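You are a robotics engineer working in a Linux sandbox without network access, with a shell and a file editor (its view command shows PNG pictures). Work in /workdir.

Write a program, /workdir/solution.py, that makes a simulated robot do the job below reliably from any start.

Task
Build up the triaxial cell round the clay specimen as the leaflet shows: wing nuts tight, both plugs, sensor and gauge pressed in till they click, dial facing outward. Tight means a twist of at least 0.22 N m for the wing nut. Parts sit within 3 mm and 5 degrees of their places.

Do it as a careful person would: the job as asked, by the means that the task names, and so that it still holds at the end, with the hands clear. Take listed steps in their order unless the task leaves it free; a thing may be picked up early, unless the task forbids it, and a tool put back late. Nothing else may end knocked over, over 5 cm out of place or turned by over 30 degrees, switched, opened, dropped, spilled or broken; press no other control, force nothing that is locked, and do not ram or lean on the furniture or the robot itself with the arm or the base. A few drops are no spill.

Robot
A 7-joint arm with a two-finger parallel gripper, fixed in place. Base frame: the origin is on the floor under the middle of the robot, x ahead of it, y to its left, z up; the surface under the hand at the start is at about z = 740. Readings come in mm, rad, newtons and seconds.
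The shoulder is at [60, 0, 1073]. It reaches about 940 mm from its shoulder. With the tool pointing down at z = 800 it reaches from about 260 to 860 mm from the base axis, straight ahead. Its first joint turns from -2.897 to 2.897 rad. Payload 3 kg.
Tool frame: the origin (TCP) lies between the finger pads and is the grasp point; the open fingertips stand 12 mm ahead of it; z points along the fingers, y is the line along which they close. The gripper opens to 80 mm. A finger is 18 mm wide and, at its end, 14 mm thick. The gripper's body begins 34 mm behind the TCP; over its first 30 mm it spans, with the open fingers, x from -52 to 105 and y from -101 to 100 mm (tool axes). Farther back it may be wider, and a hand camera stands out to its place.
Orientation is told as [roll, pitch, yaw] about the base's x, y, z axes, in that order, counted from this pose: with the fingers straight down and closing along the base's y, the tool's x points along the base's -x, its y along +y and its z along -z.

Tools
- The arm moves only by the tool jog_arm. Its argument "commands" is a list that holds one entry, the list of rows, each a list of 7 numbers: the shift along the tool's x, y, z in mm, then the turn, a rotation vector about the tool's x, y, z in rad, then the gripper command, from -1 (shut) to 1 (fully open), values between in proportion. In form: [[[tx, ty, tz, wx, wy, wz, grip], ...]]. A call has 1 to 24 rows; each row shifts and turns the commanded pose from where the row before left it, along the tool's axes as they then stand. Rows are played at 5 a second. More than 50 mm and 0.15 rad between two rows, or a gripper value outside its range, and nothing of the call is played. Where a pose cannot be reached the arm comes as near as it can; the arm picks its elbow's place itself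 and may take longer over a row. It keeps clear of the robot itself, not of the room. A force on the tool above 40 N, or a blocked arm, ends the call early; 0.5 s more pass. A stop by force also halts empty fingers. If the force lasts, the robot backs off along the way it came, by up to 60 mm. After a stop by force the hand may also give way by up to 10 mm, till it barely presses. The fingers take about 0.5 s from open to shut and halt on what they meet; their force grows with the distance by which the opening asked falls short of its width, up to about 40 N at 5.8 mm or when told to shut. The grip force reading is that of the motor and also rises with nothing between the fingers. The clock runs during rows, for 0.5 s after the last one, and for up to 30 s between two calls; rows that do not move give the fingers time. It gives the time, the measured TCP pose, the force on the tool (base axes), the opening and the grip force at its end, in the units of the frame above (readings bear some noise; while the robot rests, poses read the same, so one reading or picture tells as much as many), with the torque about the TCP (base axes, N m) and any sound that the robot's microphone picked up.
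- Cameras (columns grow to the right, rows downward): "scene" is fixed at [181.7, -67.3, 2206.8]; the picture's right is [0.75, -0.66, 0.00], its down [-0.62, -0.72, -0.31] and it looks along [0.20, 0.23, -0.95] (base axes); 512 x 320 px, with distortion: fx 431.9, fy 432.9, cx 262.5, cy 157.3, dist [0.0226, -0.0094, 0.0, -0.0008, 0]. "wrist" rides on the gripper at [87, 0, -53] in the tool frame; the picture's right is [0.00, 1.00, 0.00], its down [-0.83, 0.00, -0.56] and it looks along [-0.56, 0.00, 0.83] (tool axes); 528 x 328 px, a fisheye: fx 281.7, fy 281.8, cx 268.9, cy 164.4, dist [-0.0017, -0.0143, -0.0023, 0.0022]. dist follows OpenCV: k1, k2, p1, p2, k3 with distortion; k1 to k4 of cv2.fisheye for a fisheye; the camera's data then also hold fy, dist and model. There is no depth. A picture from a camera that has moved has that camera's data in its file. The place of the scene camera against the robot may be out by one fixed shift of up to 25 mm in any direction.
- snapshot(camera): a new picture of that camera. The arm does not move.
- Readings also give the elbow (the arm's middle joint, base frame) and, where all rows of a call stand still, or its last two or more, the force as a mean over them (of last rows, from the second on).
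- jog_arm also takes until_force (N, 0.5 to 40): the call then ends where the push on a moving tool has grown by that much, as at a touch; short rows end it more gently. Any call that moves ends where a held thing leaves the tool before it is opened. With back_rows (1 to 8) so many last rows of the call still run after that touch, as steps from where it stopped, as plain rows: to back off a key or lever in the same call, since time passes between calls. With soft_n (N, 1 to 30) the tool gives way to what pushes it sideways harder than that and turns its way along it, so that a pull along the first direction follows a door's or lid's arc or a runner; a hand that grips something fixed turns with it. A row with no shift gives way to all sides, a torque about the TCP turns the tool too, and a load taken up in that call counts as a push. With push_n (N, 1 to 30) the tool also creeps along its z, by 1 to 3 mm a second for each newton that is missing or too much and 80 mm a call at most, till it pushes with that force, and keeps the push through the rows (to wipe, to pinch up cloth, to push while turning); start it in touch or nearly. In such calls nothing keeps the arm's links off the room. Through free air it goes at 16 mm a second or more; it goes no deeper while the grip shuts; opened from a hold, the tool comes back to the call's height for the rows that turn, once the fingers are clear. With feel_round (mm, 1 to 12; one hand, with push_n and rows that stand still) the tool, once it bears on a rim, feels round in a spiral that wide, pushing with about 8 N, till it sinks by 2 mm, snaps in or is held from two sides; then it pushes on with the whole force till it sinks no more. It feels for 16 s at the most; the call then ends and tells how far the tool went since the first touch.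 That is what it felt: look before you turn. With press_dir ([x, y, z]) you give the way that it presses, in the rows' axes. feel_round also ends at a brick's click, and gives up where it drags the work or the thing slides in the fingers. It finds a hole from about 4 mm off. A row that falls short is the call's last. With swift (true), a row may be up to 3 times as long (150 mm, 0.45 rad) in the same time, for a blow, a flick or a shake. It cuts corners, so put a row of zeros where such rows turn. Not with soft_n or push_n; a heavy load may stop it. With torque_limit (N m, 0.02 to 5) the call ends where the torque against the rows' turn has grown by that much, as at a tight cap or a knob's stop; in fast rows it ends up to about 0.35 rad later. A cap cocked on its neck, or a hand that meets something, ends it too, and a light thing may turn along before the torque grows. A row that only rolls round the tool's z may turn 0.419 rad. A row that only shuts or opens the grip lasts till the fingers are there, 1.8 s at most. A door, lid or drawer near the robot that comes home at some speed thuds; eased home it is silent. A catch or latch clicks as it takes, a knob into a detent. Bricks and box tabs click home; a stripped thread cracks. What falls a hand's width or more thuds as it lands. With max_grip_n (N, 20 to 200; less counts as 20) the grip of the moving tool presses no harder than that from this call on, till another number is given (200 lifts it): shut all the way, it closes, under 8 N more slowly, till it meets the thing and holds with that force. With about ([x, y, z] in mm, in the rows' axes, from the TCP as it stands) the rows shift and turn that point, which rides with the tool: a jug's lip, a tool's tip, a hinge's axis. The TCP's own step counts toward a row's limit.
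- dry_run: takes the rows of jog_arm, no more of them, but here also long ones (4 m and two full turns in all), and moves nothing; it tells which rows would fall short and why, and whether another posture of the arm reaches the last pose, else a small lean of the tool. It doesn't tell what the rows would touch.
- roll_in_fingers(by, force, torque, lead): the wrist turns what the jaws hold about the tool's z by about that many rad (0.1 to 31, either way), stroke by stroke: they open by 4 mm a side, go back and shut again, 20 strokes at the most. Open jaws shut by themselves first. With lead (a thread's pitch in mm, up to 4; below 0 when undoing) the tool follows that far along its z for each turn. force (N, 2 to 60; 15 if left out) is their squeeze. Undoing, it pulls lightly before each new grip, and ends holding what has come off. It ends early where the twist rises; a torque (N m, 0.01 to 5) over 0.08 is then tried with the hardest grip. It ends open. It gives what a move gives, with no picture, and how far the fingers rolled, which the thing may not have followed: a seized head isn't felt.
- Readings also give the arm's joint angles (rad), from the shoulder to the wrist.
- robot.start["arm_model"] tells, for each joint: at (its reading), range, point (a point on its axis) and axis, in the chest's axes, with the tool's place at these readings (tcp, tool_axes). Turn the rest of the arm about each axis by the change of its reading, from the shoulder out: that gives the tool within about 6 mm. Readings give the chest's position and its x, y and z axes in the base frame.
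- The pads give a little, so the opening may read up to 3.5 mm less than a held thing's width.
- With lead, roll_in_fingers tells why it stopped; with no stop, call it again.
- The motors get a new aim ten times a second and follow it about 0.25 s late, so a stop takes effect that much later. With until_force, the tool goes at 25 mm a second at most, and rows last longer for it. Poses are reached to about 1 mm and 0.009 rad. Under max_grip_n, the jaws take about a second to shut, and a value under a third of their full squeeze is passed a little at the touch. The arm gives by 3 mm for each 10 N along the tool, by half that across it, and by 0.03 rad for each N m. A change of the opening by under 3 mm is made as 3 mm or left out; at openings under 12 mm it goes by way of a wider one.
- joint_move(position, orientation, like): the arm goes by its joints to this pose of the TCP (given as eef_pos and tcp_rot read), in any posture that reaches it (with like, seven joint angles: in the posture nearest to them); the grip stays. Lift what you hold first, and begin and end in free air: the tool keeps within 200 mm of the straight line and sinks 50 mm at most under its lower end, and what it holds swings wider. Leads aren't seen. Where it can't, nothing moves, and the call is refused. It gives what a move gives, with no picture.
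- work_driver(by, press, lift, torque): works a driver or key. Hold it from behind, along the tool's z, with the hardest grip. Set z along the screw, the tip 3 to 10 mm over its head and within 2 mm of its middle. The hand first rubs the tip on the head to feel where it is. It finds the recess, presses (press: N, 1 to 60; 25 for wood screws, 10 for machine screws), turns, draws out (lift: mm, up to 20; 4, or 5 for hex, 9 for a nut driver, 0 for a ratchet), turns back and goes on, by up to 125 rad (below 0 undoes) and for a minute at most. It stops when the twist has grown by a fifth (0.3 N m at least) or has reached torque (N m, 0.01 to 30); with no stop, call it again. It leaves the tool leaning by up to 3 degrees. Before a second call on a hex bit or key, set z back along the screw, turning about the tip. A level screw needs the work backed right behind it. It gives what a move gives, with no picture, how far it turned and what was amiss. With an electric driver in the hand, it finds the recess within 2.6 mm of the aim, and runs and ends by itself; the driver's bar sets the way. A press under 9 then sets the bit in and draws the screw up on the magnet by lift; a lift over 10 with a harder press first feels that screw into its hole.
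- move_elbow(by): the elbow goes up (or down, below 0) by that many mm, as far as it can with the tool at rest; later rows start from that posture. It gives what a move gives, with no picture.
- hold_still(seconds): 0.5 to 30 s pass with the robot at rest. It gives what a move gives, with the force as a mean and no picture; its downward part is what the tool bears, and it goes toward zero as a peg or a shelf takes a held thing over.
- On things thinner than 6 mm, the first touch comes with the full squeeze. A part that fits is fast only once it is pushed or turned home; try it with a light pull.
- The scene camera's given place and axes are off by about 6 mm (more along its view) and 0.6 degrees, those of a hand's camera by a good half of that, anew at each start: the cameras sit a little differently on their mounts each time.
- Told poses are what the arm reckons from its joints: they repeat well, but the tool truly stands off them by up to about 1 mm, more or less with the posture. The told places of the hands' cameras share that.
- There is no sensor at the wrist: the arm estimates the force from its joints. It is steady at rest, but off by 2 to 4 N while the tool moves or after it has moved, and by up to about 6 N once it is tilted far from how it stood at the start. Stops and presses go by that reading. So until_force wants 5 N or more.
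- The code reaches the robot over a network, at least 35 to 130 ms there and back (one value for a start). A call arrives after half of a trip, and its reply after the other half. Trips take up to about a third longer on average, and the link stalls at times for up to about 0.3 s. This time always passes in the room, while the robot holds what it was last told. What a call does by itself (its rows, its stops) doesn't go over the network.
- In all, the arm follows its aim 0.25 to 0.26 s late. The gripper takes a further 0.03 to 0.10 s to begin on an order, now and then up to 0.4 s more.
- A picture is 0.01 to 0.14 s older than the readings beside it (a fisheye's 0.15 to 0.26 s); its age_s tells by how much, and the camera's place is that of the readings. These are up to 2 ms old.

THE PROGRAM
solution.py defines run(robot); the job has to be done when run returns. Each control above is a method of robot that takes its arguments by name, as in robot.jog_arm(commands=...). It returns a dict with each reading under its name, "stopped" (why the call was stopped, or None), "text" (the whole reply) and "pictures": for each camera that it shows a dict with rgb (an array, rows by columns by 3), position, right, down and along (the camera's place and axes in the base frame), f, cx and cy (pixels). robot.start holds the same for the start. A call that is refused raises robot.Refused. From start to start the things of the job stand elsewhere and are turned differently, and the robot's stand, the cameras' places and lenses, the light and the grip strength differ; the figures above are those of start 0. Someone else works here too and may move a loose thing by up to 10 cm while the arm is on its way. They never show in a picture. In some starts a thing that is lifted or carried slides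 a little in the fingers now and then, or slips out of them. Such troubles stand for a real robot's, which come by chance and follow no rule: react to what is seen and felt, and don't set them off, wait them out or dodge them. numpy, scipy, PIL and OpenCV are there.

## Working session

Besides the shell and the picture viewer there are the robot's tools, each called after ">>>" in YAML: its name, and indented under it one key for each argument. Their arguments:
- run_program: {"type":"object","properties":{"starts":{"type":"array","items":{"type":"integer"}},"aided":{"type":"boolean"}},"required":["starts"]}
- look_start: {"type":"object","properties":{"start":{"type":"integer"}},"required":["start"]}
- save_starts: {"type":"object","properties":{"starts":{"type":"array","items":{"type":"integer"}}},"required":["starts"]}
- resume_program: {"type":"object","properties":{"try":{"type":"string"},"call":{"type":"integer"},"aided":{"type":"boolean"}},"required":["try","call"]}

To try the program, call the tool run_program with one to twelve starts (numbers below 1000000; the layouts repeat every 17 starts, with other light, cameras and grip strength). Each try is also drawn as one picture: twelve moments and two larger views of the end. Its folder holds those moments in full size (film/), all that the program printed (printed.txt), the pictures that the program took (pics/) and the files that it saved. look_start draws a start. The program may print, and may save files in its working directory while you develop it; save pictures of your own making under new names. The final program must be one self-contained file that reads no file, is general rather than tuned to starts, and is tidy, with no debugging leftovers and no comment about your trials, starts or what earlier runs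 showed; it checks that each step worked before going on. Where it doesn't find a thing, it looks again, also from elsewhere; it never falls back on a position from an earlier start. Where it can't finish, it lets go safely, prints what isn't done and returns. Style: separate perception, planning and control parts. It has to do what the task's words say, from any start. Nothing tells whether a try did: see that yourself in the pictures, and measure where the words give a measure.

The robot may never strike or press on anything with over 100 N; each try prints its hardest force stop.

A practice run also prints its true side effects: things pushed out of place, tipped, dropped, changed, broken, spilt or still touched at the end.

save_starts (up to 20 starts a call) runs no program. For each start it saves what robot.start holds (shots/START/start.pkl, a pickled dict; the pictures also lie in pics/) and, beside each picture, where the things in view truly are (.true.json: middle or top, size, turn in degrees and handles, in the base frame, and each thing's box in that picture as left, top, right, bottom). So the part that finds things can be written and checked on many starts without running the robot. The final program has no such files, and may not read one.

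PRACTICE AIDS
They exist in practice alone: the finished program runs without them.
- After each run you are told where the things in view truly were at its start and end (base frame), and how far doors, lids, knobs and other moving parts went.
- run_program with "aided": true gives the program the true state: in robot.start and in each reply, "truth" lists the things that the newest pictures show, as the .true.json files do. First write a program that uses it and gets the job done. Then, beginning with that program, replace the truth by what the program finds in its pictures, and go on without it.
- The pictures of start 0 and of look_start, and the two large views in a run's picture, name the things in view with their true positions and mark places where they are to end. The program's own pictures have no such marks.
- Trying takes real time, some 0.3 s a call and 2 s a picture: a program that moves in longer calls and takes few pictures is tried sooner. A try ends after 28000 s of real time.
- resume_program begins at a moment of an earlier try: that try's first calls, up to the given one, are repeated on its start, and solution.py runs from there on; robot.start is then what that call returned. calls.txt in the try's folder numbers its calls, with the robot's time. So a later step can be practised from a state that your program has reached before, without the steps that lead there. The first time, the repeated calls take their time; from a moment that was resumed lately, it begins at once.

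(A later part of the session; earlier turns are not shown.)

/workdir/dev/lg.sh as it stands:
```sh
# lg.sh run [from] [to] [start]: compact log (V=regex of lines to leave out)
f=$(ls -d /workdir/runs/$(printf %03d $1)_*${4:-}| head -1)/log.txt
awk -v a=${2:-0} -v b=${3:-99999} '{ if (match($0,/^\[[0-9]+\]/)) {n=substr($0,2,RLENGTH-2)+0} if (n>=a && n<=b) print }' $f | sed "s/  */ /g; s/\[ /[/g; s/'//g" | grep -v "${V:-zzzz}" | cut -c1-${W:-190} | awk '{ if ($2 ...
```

>>> run_program:
  starts: [121,124,127,128,129,130,134,2016,2019]
  aided: true

```text
start 121: the program ran to its end; ended at 2466 s after 1430 calls; force stops 0; side effects: none; picture: runs/047_start121/film.png
truly, at the start (base frame, mm): cell base middle [491.0, 288.0, 837.0], turned -41.0 degrees; red sealing ring middle [260.0, 319.0, 759.0], turned -36.0 degrees; porous disc middle [134.0, 367.0, 760.0], turned -36.0 degrees; clay specimen middle [585.0, -114.0, 778.0], turned 13.0 degrees; porous disc middle [177.0, 425.0, 760.0], turned -36.0 degrees; brass loading cap middle [807.0, -45.0, 750.0], turned 11.0 degrees; clear cell wall middle [374.0, 498.0, 812.0], turned -92.0 degrees; blue cell head middle [202.0, 621.0, 763.0], turned 30.0 degrees; loading ram middle [661.0, 217.0, 778.0], turned -136.0 degrees; wing nut middle [483.0, 2.0, 749.0], turned 24.0 degrees; wing nut middle [426.0, 81.0, 749.0], turned -113.0 degrees; wing nut middle [745.0, -179.0, 749.0], turned -140.0 degrees; wing nut middle [682.0, -78.0, 749.0], turned -73.0 degrees; yellow vent plug middle [583.0, -19.0, 748.0], turned -12.0 degrees; blue pressure sensor middle [596.0, 112.0, 751.0], turned 119.0 degrees; pressure gauge middle [530.0, -37.0, 751.0], turned 24.0 degrees
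truly, at the end (base frame, mm): cell base middle [489.0, 288.0, 837.0], turned -42.0 degrees; red sealing ring middle [506.0, 307.0, 764.0], turned 27.0 degrees; clear cell wall middle [507.0, 308.0, 839.0], turned -119.0 degrees; blue cell head middle [507.0, 308.0, 929.0], turned -42.0 degrees; loading ram middle [506.0, 308.0, 947.0], turned -133.0 degrees; wing nut middle [511.0, 232.0, 936.0], turned -73.0 degrees; wing nut middle [581.0, 312.0, 936.0], turned -138.0 degrees; wing nut middle [432.0, 303.0, 936.0], turned 141.0 degrees; wing nut middle [502.0, 382.0, 936.0], turned -82.0 degrees; yellow vent plug middle [482.0, 280.0, 929.0], turned -110.0 degrees; blue pressure sensor middle [388.0, 257.0, 798.0], turned 133.0 degrees; pressure gauge middle [430.0, 221.0, 806.0], turned -42.0 degrees; red blanking plug middle [471.0, 184.0, 785.0], turned -55.0 degrees; ribbed parts board middle [216.0, 352.0, 748.0], turned -36.0 degrees; ball holder middle [599.0, 40.0, 748.0], turned -45.0 degrees; drilled parts block middle [663.0, 110.0, 752.0], turned -42.0 degrees
417  nut is not where it was; undone [] calls 1430 pics 172 cpu 449 mb 352 t 2465.5

start 124: the program ran to its end; ended at 2826 s after 1564 calls; force stops 0; side effects: none; picture: runs/047_start124/film.png
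truly, at the start (base frame, mm): cell base middle [564.0, 379.0, 837.0], turned -47.0 degrees; red sealing ring middle [294.0, 409.0, 759.0], turned -41.0 degrees; porous disc middle [173.0, 468.0, 760.0], turned -41.0 degrees; clay specimen middle [718.0, -42.0, 778.0], turned 5.0 degrees; porous disc middle [220.0, 522.0, 760.0], turned -41.0 degrees; brass loading cap middle [897.0, 126.0, 750.0], turned -97.0 degrees; steel ball middle [459.0, 166.0, 747.0], turned 160.0 degrees; clear cell wall middle [469.0, 611.0, 812.0], turned -132.0 degrees; blue cell head middle [249.0, 699.0, 763.0], turned 162.0 degrees; loading ram middle [731.0, 316.0, 778.0], turned -88.0 degrees; wing nut middle [797.0, -78.0, 749.0], turned -64.0 degrees; wing nut middle [389.0, 276.0, 749.0], turned 43.0 degrees; wing nut middle [442.0, 245.0, 749.0], turned 4.0 degrees; wing nut middle [896.0, -26.0, 749.0], turned -100.0 degrees; yellow vent plug middle [658.0, 164.0, 748.0], turned 22.0 degrees; blue pressure sensor middle [673.0, -88.0, 751.0], turned -149.0 degrees
truly, at the end (base frame, mm): cell base middle [564.0, 379.0, 837.0], turned -47.0 degrees; red sealing ring middle [582.0, 396.0, 764.0], turned -59.0 degrees; clear cell wall middle [583.0, 397.0, 839.0], turned 151.0 degrees; blue cell head middle [583.0, 396.0, 929.0], turned -48.0 degrees; loading ram middle [584.0, 396.0, 947.0], turned 28.0 degrees; wing nut middle [586.0, 471.0, 936.0], turned -99.0 degrees; wing nut middle [658.0, 393.0, 936.0], turned -170.0 degrees; wing nut middle [508.0, 399.0, 936.0], turned -138.0 degrees; wing nut middle [580.0, 321.0, 936.0], turned 159.0 degrees; yellow vent plug middle [556.0, 372.0, 929.0], turned -118.0 degrees; blue pressure sensor middle [461.0, 358.0,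 798.0], turned 133.0 degrees; pressure gauge middle [498.0, 318.0, 806.0], turned -47.0 degrees; red blanking plug middle [535.0, 277.0, 785.0], turned -40.0 degrees; ribbed parts board middle [253.0, 446.0, 748.0], turned -41.0 degrees; ball holder middle [670.0, 111.0, 748.0], turned -45.0 degrees
332 wall is not where it was; 1342 ipped out of the fingers; 1378 auge is not where it was; 1444 auge is not where it was; undone [] calls 1564 pics 196 cpu 504 mb 340 t 2826.3

start 127: the program ran to its end; ended at 2824 s after 1708 calls; force stops 0; side effects: none; picture: runs/047_start127/film.png
truly, at the start (base frame, mm): cell base middle [533.0, 392.0, 837.0], turned -45.0 degrees; red sealing ring middle [268.0, 430.0, 759.0], turned -53.0 degrees; porous disc middle [162.0, 513.0, 760.0], turned -53.0 degrees; clay specimen middle [785.0, -43.0, 778.0], turned -47.0 degrees; porous disc middle [219.0, 556.0, 760.0], turned -53.0 degrees; brass loading cap middle [543.0, 217.0, 750.0], turned -9.0 degrees; steel ball middle [755.0, -3.0, 747.0], turned -15.0 degrees; clear cell wall middle [609.0, 601.0, 812.0], turned 102.0 degrees; blue cell head middle [279.0, 732.0, 763.0], turned 57.0 degrees; loading ram middle [698.0, 65.0, 778.0], turned -149.0 degrees; wing nut middle [443.0, 247.0, 749.0], turned 64.0 degrees; wing nut middle [720.0, 324.0, 749.0], turned -86.0 degrees; wing nut middle [738.0, 42.0, 749.0], turned 36.0 degrees; wing nut middle [558.0, 98.0, 749.0], turned -27.0 degrees; yellow vent plug middle [659.0, 8.0, 748.0], turned -52.0 degrees; blue pressure sensor middle [622.0, -20.0, 751.0], turned -79.0 degrees
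truly, at the end (base frame, mm): cell base middle [533.0, 392.0, 837.0], turned -45.0 degrees; red sealing ring middle [551.0, 410.0, 764.0], turned -114.0 degrees; clay specimen middle [552.0, 411.0, 835.0], turned -46.0 degrees; clear cell wall middle [551.0, 411.0, 839.0], turned -79.0 degrees; blue cell head middle [552.0, 411.0, 929.0], turned -46.0 degrees; loading ram middle [552.0, 411.0, 947.0], turned 44.0 degrees; wing nut middle [627.0, 410.0, 936.0], turned 71.0 degrees; wing nut middle [477.0, 411.0, 936.0], turned -47.0 degrees; wing nut middle [552.0, 485.0, 936.0], turned 127.0 degrees; wing nut middle [551.0, 335.0, 936.0], turned -71.0 degrees; yellow vent plug middle [525.0, 385.0, 929.0], turned -71.0 degrees; blue pressure sensor middle [431.0, 368.0, 798.0], turned 177.0 degrees; pressure gauge middle [469.0, 329.0, 806.0], turned -45.0 degrees; red blanking plug middle [508.0, 289.0, 785.0], turned -61.0 degrees; ribbed parts board middle [235.0, 474.0, 748.0], turned -53.0 degrees; ball holder middle [675.0, 152.0, 748.0], turned -32.0 degrees
520 gers did not get the nut; 1589 he sensor does not go in; 1642 base is not where it was; undone [] calls 1708 pics 231 cpu 526 mb 359 t 2824.4

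start 128: the program ran to its end; ended at 2724 s after 1623 calls; force stops 1, the hardest at 40 N; side effects: none; picture: runs/047_start128/film.png
truly, at the start (base frame, mm): cell base middle [493.0, 437.0, 837.0], turned 124.0 degrees; red sealing ring middle [184.0, 507.0, 759.0], turned -42.0 degrees; porous disc middle [63.0, 566.0, 760.0], turned -42.0 degrees; clay specimen middle [735.0, -15.0, 778.0], turned 147.0 degrees; porous disc middle [111.0, 620.0, 760.0], turned -42.0 degrees; brass loading cap middle [549.0, 260.0, 750.0], turned 29.0 degrees; clear cell wall middle [476.0, 672.0, 812.0], turned 136.0 degrees; blue cell head middle [270.0, 768.0, 763.0], turned 61.0 degrees; loading ram middle [685.0, 403.0, 778.0], turned -7.0 degrees; wing nut middle [461.0, 206.0, 749.0], turned 61.0 degrees; wing nut middle [695.0, 115.0, 749.0], turned -29.0 degrees; wing nut middle [627.0, -2.0, 749.0], turned 54.0 degrees; wing nut middle [905.0, 121.0, 749.0], turned -166.0 degrees; yellow vent plug middle [559.0, 191.0, 748.0], turned 171.0 degrees; blue pressure sensor middle [737.0, 273.0, 751.0], turned -111.0 degrees; pressure gauge middle [603.0, 83.0, 751.0], turned -4.0 degrees
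truly, at the end (base frame, mm): cell base middle [493.0, 437.0, 837.0], turned 123.0 degrees; red sealing ring middle [471.0, 423.0, 764.0], turned 6.0 degrees; porous disc middle [471.0, 424.0, 793.0], turned -8.0 degrees; clay specimen middle [471.0, 423.0, 835.0], turned -90.0 degrees; porous disc middle [473.0, 422.0, 876.0], turned -8.0 degrees; clear cell wall middle [471.0, 423.0, 839.0], turned -58.0 degrees; blue cell head middle [471.0, 422.0, 929.0], turned 123.0 degrees; loading ram middle [471.0, 422.0, 947.0], turned 10.0 degrees; wing nut middle [545.0, 408.0, 936.0], turned 125.0 degrees; wing nut middle [456.0, 349.0, 936.0], turned -82.0 degrees; wing nut middle [398.0, 438.0, 936.0], turned -149.0 degrees; wing nut middle [486.0, 496.0, 936.0], turned -100.0 degrees; yellow vent plug middle [502.0, 442.0, 929.0], turned -21.0 degrees; blue pressure sensor middle [598.0, 440.0, 798.0], turned -23.0 degrees; pressure gauge middle [568.0, 486.0, 806.0], turned 123.0 degrees; red blanking plug middle [538.0, 532.0, 785.0], turned -23.0 degrees
396 ipped out of the fingers; 445 ipped out of the fingers; undone [] calls 1623 pics 197 cpu 391 mb 347 t 2724.2

start 129: the program ran to its end; ended at 2577 s after 1444 calls; force stops 0; side effects: none; picture: runs/047_start129/film.png
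truly, at the start (base frame, mm): cell base middle [605.0, -55.0, 837.0], turned -96.0 degrees; red sealing ring middle [482.0, 247.0, 759.0], turned -88.0 degrees; porous disc middle [442.0, 376.0, 760.0], turned -88.0 degrees; clay specimen middle [620.0, -541.0, 778.0], turned 5.0 degrees; porous disc middle [514.0, 378.0, 760.0], turned -88.0 degrees; brass loading cap middle [479.0, 106.0, 750.0], turned -71.0 degrees; steel ball middle [488.0, -456.0, 747.0], turned 175.0 degrees; clear cell wall middle [637.0, 173.0, 812.0], turned 3.0 degrees; blue cell head middle [674.0, 365.0, 763.0], turned -52.0 degrees; loading ram middle [715.0, -487.0, 778.0], turned 8.0 degrees; wing nut middle [412.0, 18.0, 749.0], turned -44.0 degrees; wing nut middle [446.0, -528.0, 749.0], turned 103.0 degrees; wing nut middle [424.0, -72.0, 749.0], turned -17.0 degrees; wing nut middle [409.0, -441.0, 749.0], turned 10.0 degrees; yellow vent plug middle [571.0, -493.0, 748.0], turned -24.0 degrees; blue pressure sensor middle [360.0, -297.0, 751.0], turned 115.0 degrees
truly, at the end (base frame, mm): cell base middle [605.0, -55.0, 837.0], turned -96.0 degrees; red sealing ring middle [630.0, -57.0, 764.0], turned 176.0 degrees; clear cell wall middle [632.0, -58.0, 839.0], turned -6.0 degrees; blue cell head middle [631.0, -57.0, 929.0], turned -97.0 degrees; loading ram middle [630.0, -57.0, 947.0], turned -155.0 degrees; wing nut middle [689.0, -11.0, 936.0], turned -102.0 degrees; wing nut middle [572.0, -105.0, 936.0], turned -60.0 degrees; wing nut middle [678.0, -116.0, 936.0], turned -173.0 degrees; wing nut middle [584.0, 1.0, 936.0], turned 176.0 degrees; yellow vent plug middle [594.0, -53.0, 929.0], turned -162.0 degrees; blue pressure sensor middle [521.0, 10.0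, 798.0], turned 82.0 degrees; pressure gauge middle [515.0, -45.0, 806.0], turned -96.0 degrees; red blanking plug middle [509.0, -100.0, 785.0], turned -96.0 degrees; ribbed parts board middle [480.0, 302.0, 748.0], turned -88.0 degrees; ball holder middle [502.0, -295.0, 748.0], turned -90.0 degrees
524 ipped out of the fingers; 1228 ipped out of the fingers; undone [] calls 1444 pics 173 cpu 398 mb 342 t 2577.0

start 130: the program ran to its end; ended at 3335 s after 1930 calls; force stops 2, the hardest at 40 N; side effects: none; picture: runs/047_start130/film.png
truly, at the start (base frame, mm): cell base middle [490.0, -96.0, 837.0], turned -105.0 degrees; red sealing ring middle [406.0, 135.0, 759.0], turned -79.0 degrees; porous disc middle [345.0, 255.0, 760.0], turned -79.0 degrees; clay specimen middle [315.0, -107.0, 778.0], turned 101.0 degrees; porous disc middle [416.0, 269.0, 760.0], turned -79.0 degrees; brass loading cap middle [343.0, -351.0, 750.0], turned -69.0 degrees; steel ball middle [599.0, -435.0, 747.0], turned 69.0 degrees; clear cell wall middle [571.0, 111.0, 812.0], turned -36.0 degrees; blue cell head middle [639.0, 314.0, 763.0], turned -7.0 degrees; loading ram middle [418.0, -288.0, 778.0], turned -5.0 degrees; wing nut middle [550.0, -374.0, 749.0], turned -122.0 degrees; wing nut middle [605.0, -321.0, 749.0], turned -94.0 degrees; wing nut middle [340.0, -427.0, 749.0], turned 80.0 degrees; wing nut middle [595.0, -567.0, 749.0], turned -154.0 degrees; yellow vent plug middle [446.0, -478.0, 748.0], turned 81.0 degrees; blue pressure sensor middle [401.0, -567.0, 751.0], turned -109.0 degrees
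truly, at the end (base frame, mm): cell base middle [490.0, -95.0, 837.0], turned -106.0 degrees; red sealing ring middle [515.0, -103.0, 764.0], turned 44.0 degrees; clear cell wall middle [515.0, -101.0, 839.0], turned -68.0 degrees; blue cell head middle [515.0, -101.0, 929.0], turned -106.0 degrees; loading ram middle [514.0, -101.0, 947.0], turned 25.0 degrees; wing nut middle [552.0, -167.0, 936.0], turned 150.0 degrees; wing nut middle [478.0, -37.0, 936.0], turned 110.0 degrees; wing nut middle [450.0, -139.0, 936.0], turned -128.0 degrees; wing nut middle [580.0, -65.0, 936.0], turned 37.0 degrees; yellow vent plug middle [479.0, -91.0, 929.0], turned 179.0 degrees; blue pressure sensor middle [418.0, -18.0, 798.0], turned 75.0 degrees; pressure gauge middle [403.0, -71.0, 806.0], turned -105.0 degrees; red blanking plug middle [389.0, -124.0, 785.0], turned -122.0 degrees; ribbed parts board middle [395.0, 189.0, 748.0], turned -79.0 degrees; ball holder middle [402.0, -345.0, 748.0], turned -90.0 degrees
491 ipped out of the fingers; 529  nut is not where it was; 1546 the arm did not arrive; 1547 ipped out of the fingers; undone [] calls 1930 pics 272 cpu 789 mb 370 t 3335.1

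start 134: the program ran to its end; ended at 2541 s after 1440 calls; force stops 0; side effects: none; picture: runs/047_start134/film.png
truly, at the start (base frame, mm): cell base middle [520.0, 436.0, 837.0], turned 153.0 degrees; red sealing ring middle [212.0, 493.0, 759.0], turned -51.0 degrees; porous disc middle [102.0, 572.0, 760.0], turned -51.0 degrees; clay specimen middle [766.0, -96.0, 778.0], turned 176.0 degrees; porous disc middle [159.0, 617.0, 760.0], turned -51.0 degrees; brass loading cap middle [297.0, 303.0, 750.0], turned -125.0 degrees; steel ball middle [667.0, -120.0, 747.0], turned -93.0 degrees; clear cell wall middle [365.0, 577.0, 812.0], turned -39.0 degrees; blue cell head middle [234.0, 711.0, 763.0], turned 41.0 degrees; loading ram middle [864.0, 70.0, 778.0], turned 35.0 degrees; wing nut middle [430.0, 257.0, 749.0], turned -25.0 degrees; wing nut middle [695.0, 248.0, 749.0], turned -16.0 degrees; wing nut middle [652.0, -37.0, 749.0], turned -175.0 degrees; wing nut middle [547.0, 64.0, 749.0], turned -57.0 degrees; yellow vent plug middle [689.0, 193.0, 748.0], turned -79.0 degrees; blue pressure sensor middle [757.0, -2.0, 751.0], turned 50.0 degrees
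truly, at the end (base frame, mm): cell base middle [520.0, 436.0, 837.0], turned 153.0 degrees; red sealing ring middle [508.0, 413.0, 764.0], turned -151.0 degrees; porous disc middle [508.0, 413.0, 793.0], turned -169.0 degrees; clay specimen middle [509.0, 414.0, 835.0], turned 153.0 degrees; clear cell wall middle [509.0, 412.0, 839.0], turned -49.0 degrees; blue cell head middle [508.0, 412.0, 929.0], turned 152.0 degrees; loading ram middle [508.0, 412.0, 947.0], turned -94.0 degrees; wing nut middle [531.0, 341.0, 936.0], turned -24.0 degrees; wing nut middle [580.0, 435.0, 936.0], turned 34.0 degrees; wing nut middle [437.0, 390.0, 936.0], turned -67.0 degrees; wing nut middle [486.0, 484.0, 936.0], turned 177.0 degrees; yellow vent plug middle [525.0, 445.0, 929.0], turned 57.0 degrees; blue pressure sensor middle [610.0, 490.0, 798.0], turned -41.0 degrees; pressure gauge middle [562.0, 516.0, 806.0], turned 153.0 degrees; red blanking plug middle [513.0, 541.0, 785.0], turned 109.0 degrees; leaflet middle [869.0, 261.0, 873.0], turned -45.0 degrees
undone [] calls 1440 pics 166 cpu 318 mb 337 t 2541.1

start 2016: the program ran to its end; ended at 2709 s after 1409 calls; force stops 0; side effects: none; picture: runs/047_start2016/film.png
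truly, at the start (base frame, mm): cell base middle [605.0, -55.0, 837.0], turned -96.0 degrees; red sealing ring middle [482.0, 247.0, 759.0], turned -88.0 degrees; porous disc middle [442.0, 376.0, 760.0], turned -88.0 degrees; clay specimen middle [621.0, -541.0, 778.0], turned 5.0 degrees; porous disc middle [514.0, 379.0, 760.0], turned -88.0 degrees; brass loading cap middle [479.0, 106.0, 750.0], turned -71.0 degrees; steel ball middle [488.0, -456.0, 747.0], turned 175.0 degrees; clear cell wall middle [637.0, 173.0, 812.0], turned 3.0 degrees; blue cell head middle [674.0, 366.0, 763.0], turned -52.0 degrees; loading ram middle [716.0, -487.0, 778.0], turned 8.0 degrees; wing nut middle [412.0, 18.0, 749.0], turned -44.0 degrees; wing nut middle [446.0, -528.0, 749.0], turned 103.0 degrees; wing nut middle [424.0, -72.0, 749.0], turned -17.0 degrees; wing nut middle [410.0, -441.0, 749.0], turned 10.0 degrees; yellow vent plug middle [571.0, -493.0, 748.0], turned -24.0 degrees; blue pressure sensor middle [360.0, -297.0, 751.0], turned 115.0 degrees
truly, at the end (base frame, mm): cell base middle [605.0, -55.0, 837.0], turned -96.0 degrees; red sealing ring middle [482.0, 247.0, 759.0], turned -88.0 degrees; porous disc middle [442.0, 376.0, 760.0], turned -88.0 degrees; clay specimen middle [621.0, -541.0, 778.0], turned 5.0 degrees; porous disc middle [514.0, 379.0, 760.0], turned -88.0 degrees; brass loading cap middle [479.0, 106.0, 750.0], turned -71.0 degrees; steel ball middle [462.0, -472.0, 747.0], turned -175.0 degrees; clear cell wall middle [637.0, 173.0, 812.0], turned 3.0 degrees; blue cell head middle [674.0, 366.0, 763.0], turned -52.0 degrees; loading ram middle [716.0, -487.0, 778.0], turned 8.0 degrees; wing nut middle [412.0, 18.0, 749.0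], turned -44.0 degrees; wing nut middle [457.0, -511.0, 749.0], turned 24.0 degrees; wing nut middle [424.0, -72.0, 749.0], turned -17.0 degrees; wing nut middle [407.0, -354.0, 749.0], turned 32.0 degrees; yellow vent plug middle [571.0, -493.0, 748.0], turned -24.0 degrees; blue pressure sensor middle [428.0, -206.0, 751.0], turned -128.0 degrees
148 gers did not get the nut; 304 gers did not get the nut; 415 gers did not get the nut; 555 gers did not get the nut; 687 f the fingers at the nut; 906 gers did not get the nut; 952 gers did not get the nut; 1069 gers did not get the nut; 1169 gers did not get the nut; 1213 gers did not get the nut; 1368 gers did not get the nut; KeyError('time cap')
undone ['sealing ring'] calls 1409 pics 255 cpu 1164 mb 355 t 2708.9

start 2019: the program ran to its end; ended at 2715 s after 1463 calls; force stops 0; side effects: none; picture: runs/047_start2019/film.png
truly, at the start (base frame, mm): cell base middle [396.0, 402.0, 837.0], turned -46.0 degrees; red sealing ring middle [159.0, 434.0, 759.0], turned -36.0 degrees; porous disc middle [32.0, 480.0, 760.0], turned -36.0 degrees; clay specimen middle [645.0, 231.0, 778.0], turned -134.0 degrees; porous disc middle [74.0, 538.0, 760.0], turned -36.0 degrees; brass loading cap middle [214.0, 289.0, 750.0], turned -118.0 degrees; steel ball middle [327.0, 154.0, 747.0], turned 178.0 degrees; clear cell wall middle [272.0, 554.0, 812.0], turned -87.0 degrees; blue cell head middle [175.0, 784.0, 763.0], turned -82.0 degrees; loading ram middle [486.0, 299.0, 778.0], turned -24.0 degrees; wing nut middle [609.0, 279.0, 749.0], turned -92.0 degrees; wing nut middle [453.0, 90.0, 749.0], turned -3.0 degrees; wing nut middle [527.0, 107.0, 749.0], turned -14.0 degrees; wing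 nut middle [609.0, -49.0, 749.0], turned -88.0 degrees; yellow vent plug middle [361.0, 119.0, 748.0], turned -42.0 degrees; blue pressure sensor middle [563.0, 36.0, 751.0], turned 164.0 degrees
truly, at the end (base frame, mm): cell base middle [396.0, 402.0, 837.0], turned -46.0 degrees; red sealing ring middle [159.0, 434.0, 759.0], turned -36.0 degrees; porous disc middle [32.0, 480.0, 760.0], turned -36.0 degrees; clay specimen middle [645.0, 231.0, 778.0], turned -134.0 degrees; porous disc middle [74.0, 538.0, 760.0], turned -36.0 degrees; brass loading cap middle [214.0, 289.0, 750.0], turned -118.0 degrees; steel ball middle [327.0, 154.0, 747.0], turned 178.0 degrees; clear cell wall middle [273.0, 504.0, 812.0], turned -87.0 degrees; blue cell head middle [175.0, 784.0, 763.0], turned -82.0 degrees; loading ram middle [486.0, 299.0, 778.0], turned -24.0 degrees; wing nut middle [609.0, 268.0, 749.0], turned -79.0 degrees; wing nut middle [446.0, 84.0, 749.0], turned -30.0 degrees; wing nut middle [536.0, 106.0, 749.0], turned -33.0 degrees; wing nut middle [560.0, -42.0, 749.0], turned 103.0 degrees; yellow vent plug middle [361.0, 119.0, 748.0], turned -42.0 degrees; blue pressure sensor middle [540.0, 54.0, 751.0], turned 76.0 degrees
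143 gers did not get the nut; 234 gers did not get the nut; 453 f the fingers at the nut; 804 gers did not get the nut; 949 gers did not get the nut; 1155 gers did not get the nut; 1441 gers did not get the nut; KeyError('time cap')
undone ['sealing ring'] calls 1463 pics 252 cpu 1052 mb 337 t 2714.6
```

```bash
cd /workdir; cp -r src src_047; cat runs/047_start201[69]/log.txt | grep "RES" | grep -v shove | sed 's/.*RES //' | awk '{k=$1; r=($0~/ ok$/)?"ok":($0~/not get/)?"miss":"oth"; c[k" "r]++; c2[k" f"$2" "r]++} END{for(k in c)print k,c[k]}' | sort | tr '\n' ';'; echo; cat runs/047_start201[69]/log.txt | grep "RES" | grep -v "shove\| ok$" | sed 's/.*RES //; s/s did not get the nut/miss/' | sort | tr '\n' ';'; echo;  cat runs/047_start201[69]/log.txt | grep "RES shove" | sed 's/.*RES shove//; s/  */ /g' | tr '\n' ';'; echo; cat runs/047_start201[69]/log.txt | grep "RES ax.* ok" | awk '{printf "%s:%s ",$3,$12}'
```

```text
ax0 ok 8;ax0b ok 5;ax15 miss 1;ax15 ok 4;ax15 oth 1;ax30 ok 8;d45 miss 1;d45 ok 1;err oth 1;t15 miss 3;t15 ok 5;t30 miss 8;t30 ok 1;t30 oth 1;w30 miss 2;w30 ok 5;w45 ok 7;
ax15 20 tilt 15 roll 0 tip 0 w 0 rmiss;ax15 200 tilt 15 roll 0 tip -30 w 0 the fingers at the nut;d45 200 tilt 0 roll 0 tip 0 w 0 rmiss;err AttributeError("'NoneType' object has no attribute 'pose'");t15 20 tilt 15 roll 17 tip 0 w 0 rmiss;t15 200 tilt 15 roll 0 tip 0 w 0 rmiss;t15 200 tilt 30 roll 15 tip 1 w 0 rmiss;t30 20 tilt 0 roll -16 tip 0 w 0 the fingers at the nut;t30 20 tilt 0 roll 18 tip 0 w 0 rmiss;t30 20 tilt 15 roll -17 tip -1 w 0 rmiss;t30 20 tilt 15 roll -17 tip 0 w 0 rmiss;t30 20 tilt 15 roll 14 tip -10 w 0 rmiss;t30 20 tilt 30 roll 0 tip -30 w 0 rmiss;t30 200 tilt 0 roll -17 tip 0 w 0 rmiss;t30 200 tilt 15 roll 0 tip 0 w 0 rmiss;t30 200 tilt 31 roll 14 tip 0 w 0 rmiss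;w30 200 tilt 15 roll 14 tip -1 w 0 rmiss;w30 200 tilt 15 roll 16 tip -3 w 0 rmiss;
 sensor [ 18.3 -27.4] [ 10.1 -15.5] turn 0.05 access 1.0 1.0; nut [-27.4 18.3] [-23.6 9.6] turn 0.32 access 1.0 1.0; nut [-18.3 27.4] [-16. 23.5] turn 0.17 access 1.0 1.0; nut [ 27.4 -18.3] [24.2 -6.5] turn 0.52 access 2.5 1.0; gauge [-18.3 -27.4] [-4. -7.1] turn 0.03 access 1.0 1.0; nut [18.3 27.4] [8.1 9.6] turn 0.65 access 1.0 1.0; sensor [-32.4 -6.4] [-26.8 -3.4] turn 0.01 access 1.0 1.0; red plug [-52. -10.3] [-25.1 -18.4] turn 0.0 access 1.4 1.0; sensor [-18.3 27.4] [ 3.7 21.2] turn 0.06 access 1.0 1.3;
ax30:16.4 ax15:14.4 ax0b:14.6 ax30:16.6 ax0b:15.4 ax0:14.0 ax0:15.6 ax15:15.2 ax30:16.4 ax0b:11.8 ax30:16.3 ax0:11.8 ax30:16.6 ax15:15.5 ax0b:15.5 ax0:11.8 ax15:17.0 ax0b:14.4 ax30:16.3 ax0:14.4 ax0:15.2 ax0:15.5 ax0:11.8 ax30:14.8 ax30:16.6 
```

```bash
cd /workdir; V="confirm\|ELBOW" N=16 W=160 bash dev/lg.sh 47 1490 1600 130; V="ELBOW" N=24 W=150 bash dev/lg.sh 47 1545 1660 127 | grep -v "confirm [^b]"
```

```text
[1492] move by=300 [573.8 157.6 849.8] F [-2.0, 0.3, -1.2] w 80.0 [out of reach, approached as far as the arm can: row 1] | L-0.3 [0.50.8]
[1504] picked True 49.0
[1510] in hand gauge TB [-0.5 -1. -0.1] t1 y-135
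[1513] in hand gauge TB [-1.2 -0.9 -0. ] t1 y-135 | L0.4 [0.4-0.1]
[1517] PICK gauge [491.2 -368.8 791.5] cost 25 tilt 8 8 -> press base w 50.0 True 61.0 | L0.3 [-0.-0.4]
[1533] picked True 49.0
[1539] in hand gauge TB [-0.9 1. -0. ] t0 y-105
[1542] in hand gauge TB [-1.7 0.4 -0.3] t0 y-105
[1545] jog_ until_force=10.0 [404.7 -74. 829.1] F [-4.1, -16.4, 0.2] w 49.3 [stopped in row 5: touch] | L9.6 [-0.-1.6]
[1546] jog_ [406.2 -75.2 841.4] F [0.0, -5.0, 2.6] w 46.2 [stopped in row 3: the force on the tool passed its limit at 40 N (the readings are from after the sto
[1546] TROUBLE place the arm did not arrive
[1546] PUT BACK
[1547] jog_ [404.7 -74.1 867.4] F [-0.9, 1.7, -1.5] w 0.0 [heard: snap, stopped in row 3: the held thing left the tool]
[1547] TROUBLE put_back the part slipped out of the fingers
[1547] LOSE gauge [490.6 -371. 791.5]

[1547] in hand gauge 
[1547] confirm base 0.42 moved [0.1 0. 0. ] 0.0 TB [0.3 -0.2 0.8] t0 y-45
[1550] jog_ until_force=10.0 [468.6 328.9 821.1] F [-0.7, -0.7, 0.8] w 49.4 [stopped in row 11: touch] | L1.4 [0.20.2]
[1551] jog_ until_force=16.0 [469. 329.1 821.2] F [0.4, -0.7, 1.7] w 49.4 [stopped in row 7: touch]
[1552] jog_ until_force=26.0 [468.4 328.5 820. ] F [0.9, -0.7, 0.9] w 49.4 [heard: snap, stopped in row 10: touch]
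[1554] SITS True [-0. 0. 0.]
[1554] CHECKPOINT gauge t 2592.1 cpu 508
[1554] PICK sensor [622.4 -19.4 751. ] cost 15 tilt 15 75 -> press base w 22.0 True 33.0
[1562] picked False 79.9
[1562] PICK sensor [665.7 -24. 751. ] cost 15 tilt 30 60 -> press base w 22.0 True 33.0
[1567] move by=300 [682.1 -21.2 849.7] F [0.4, -1.2, 2.2] w 79.9 [out of reach, approached as far as the arm can: row 1]
[1579] picked True 21.1
[1584] in hand sensor TB [0.8 0.1 21.3] t180 y151
[1587] in hand sensor TB [0.6 -0.3 20.9] t180 y150
[1587] confirm base 0.34 moved [-0.6 -0.7 0. ] 0.01 TB [0.9 -0.3 0.8] t0 y-45 | L-6.0 [-0.-0.1]
[1589] TROUBLE place the sensor does not go in
[1589] PUT BACK
```

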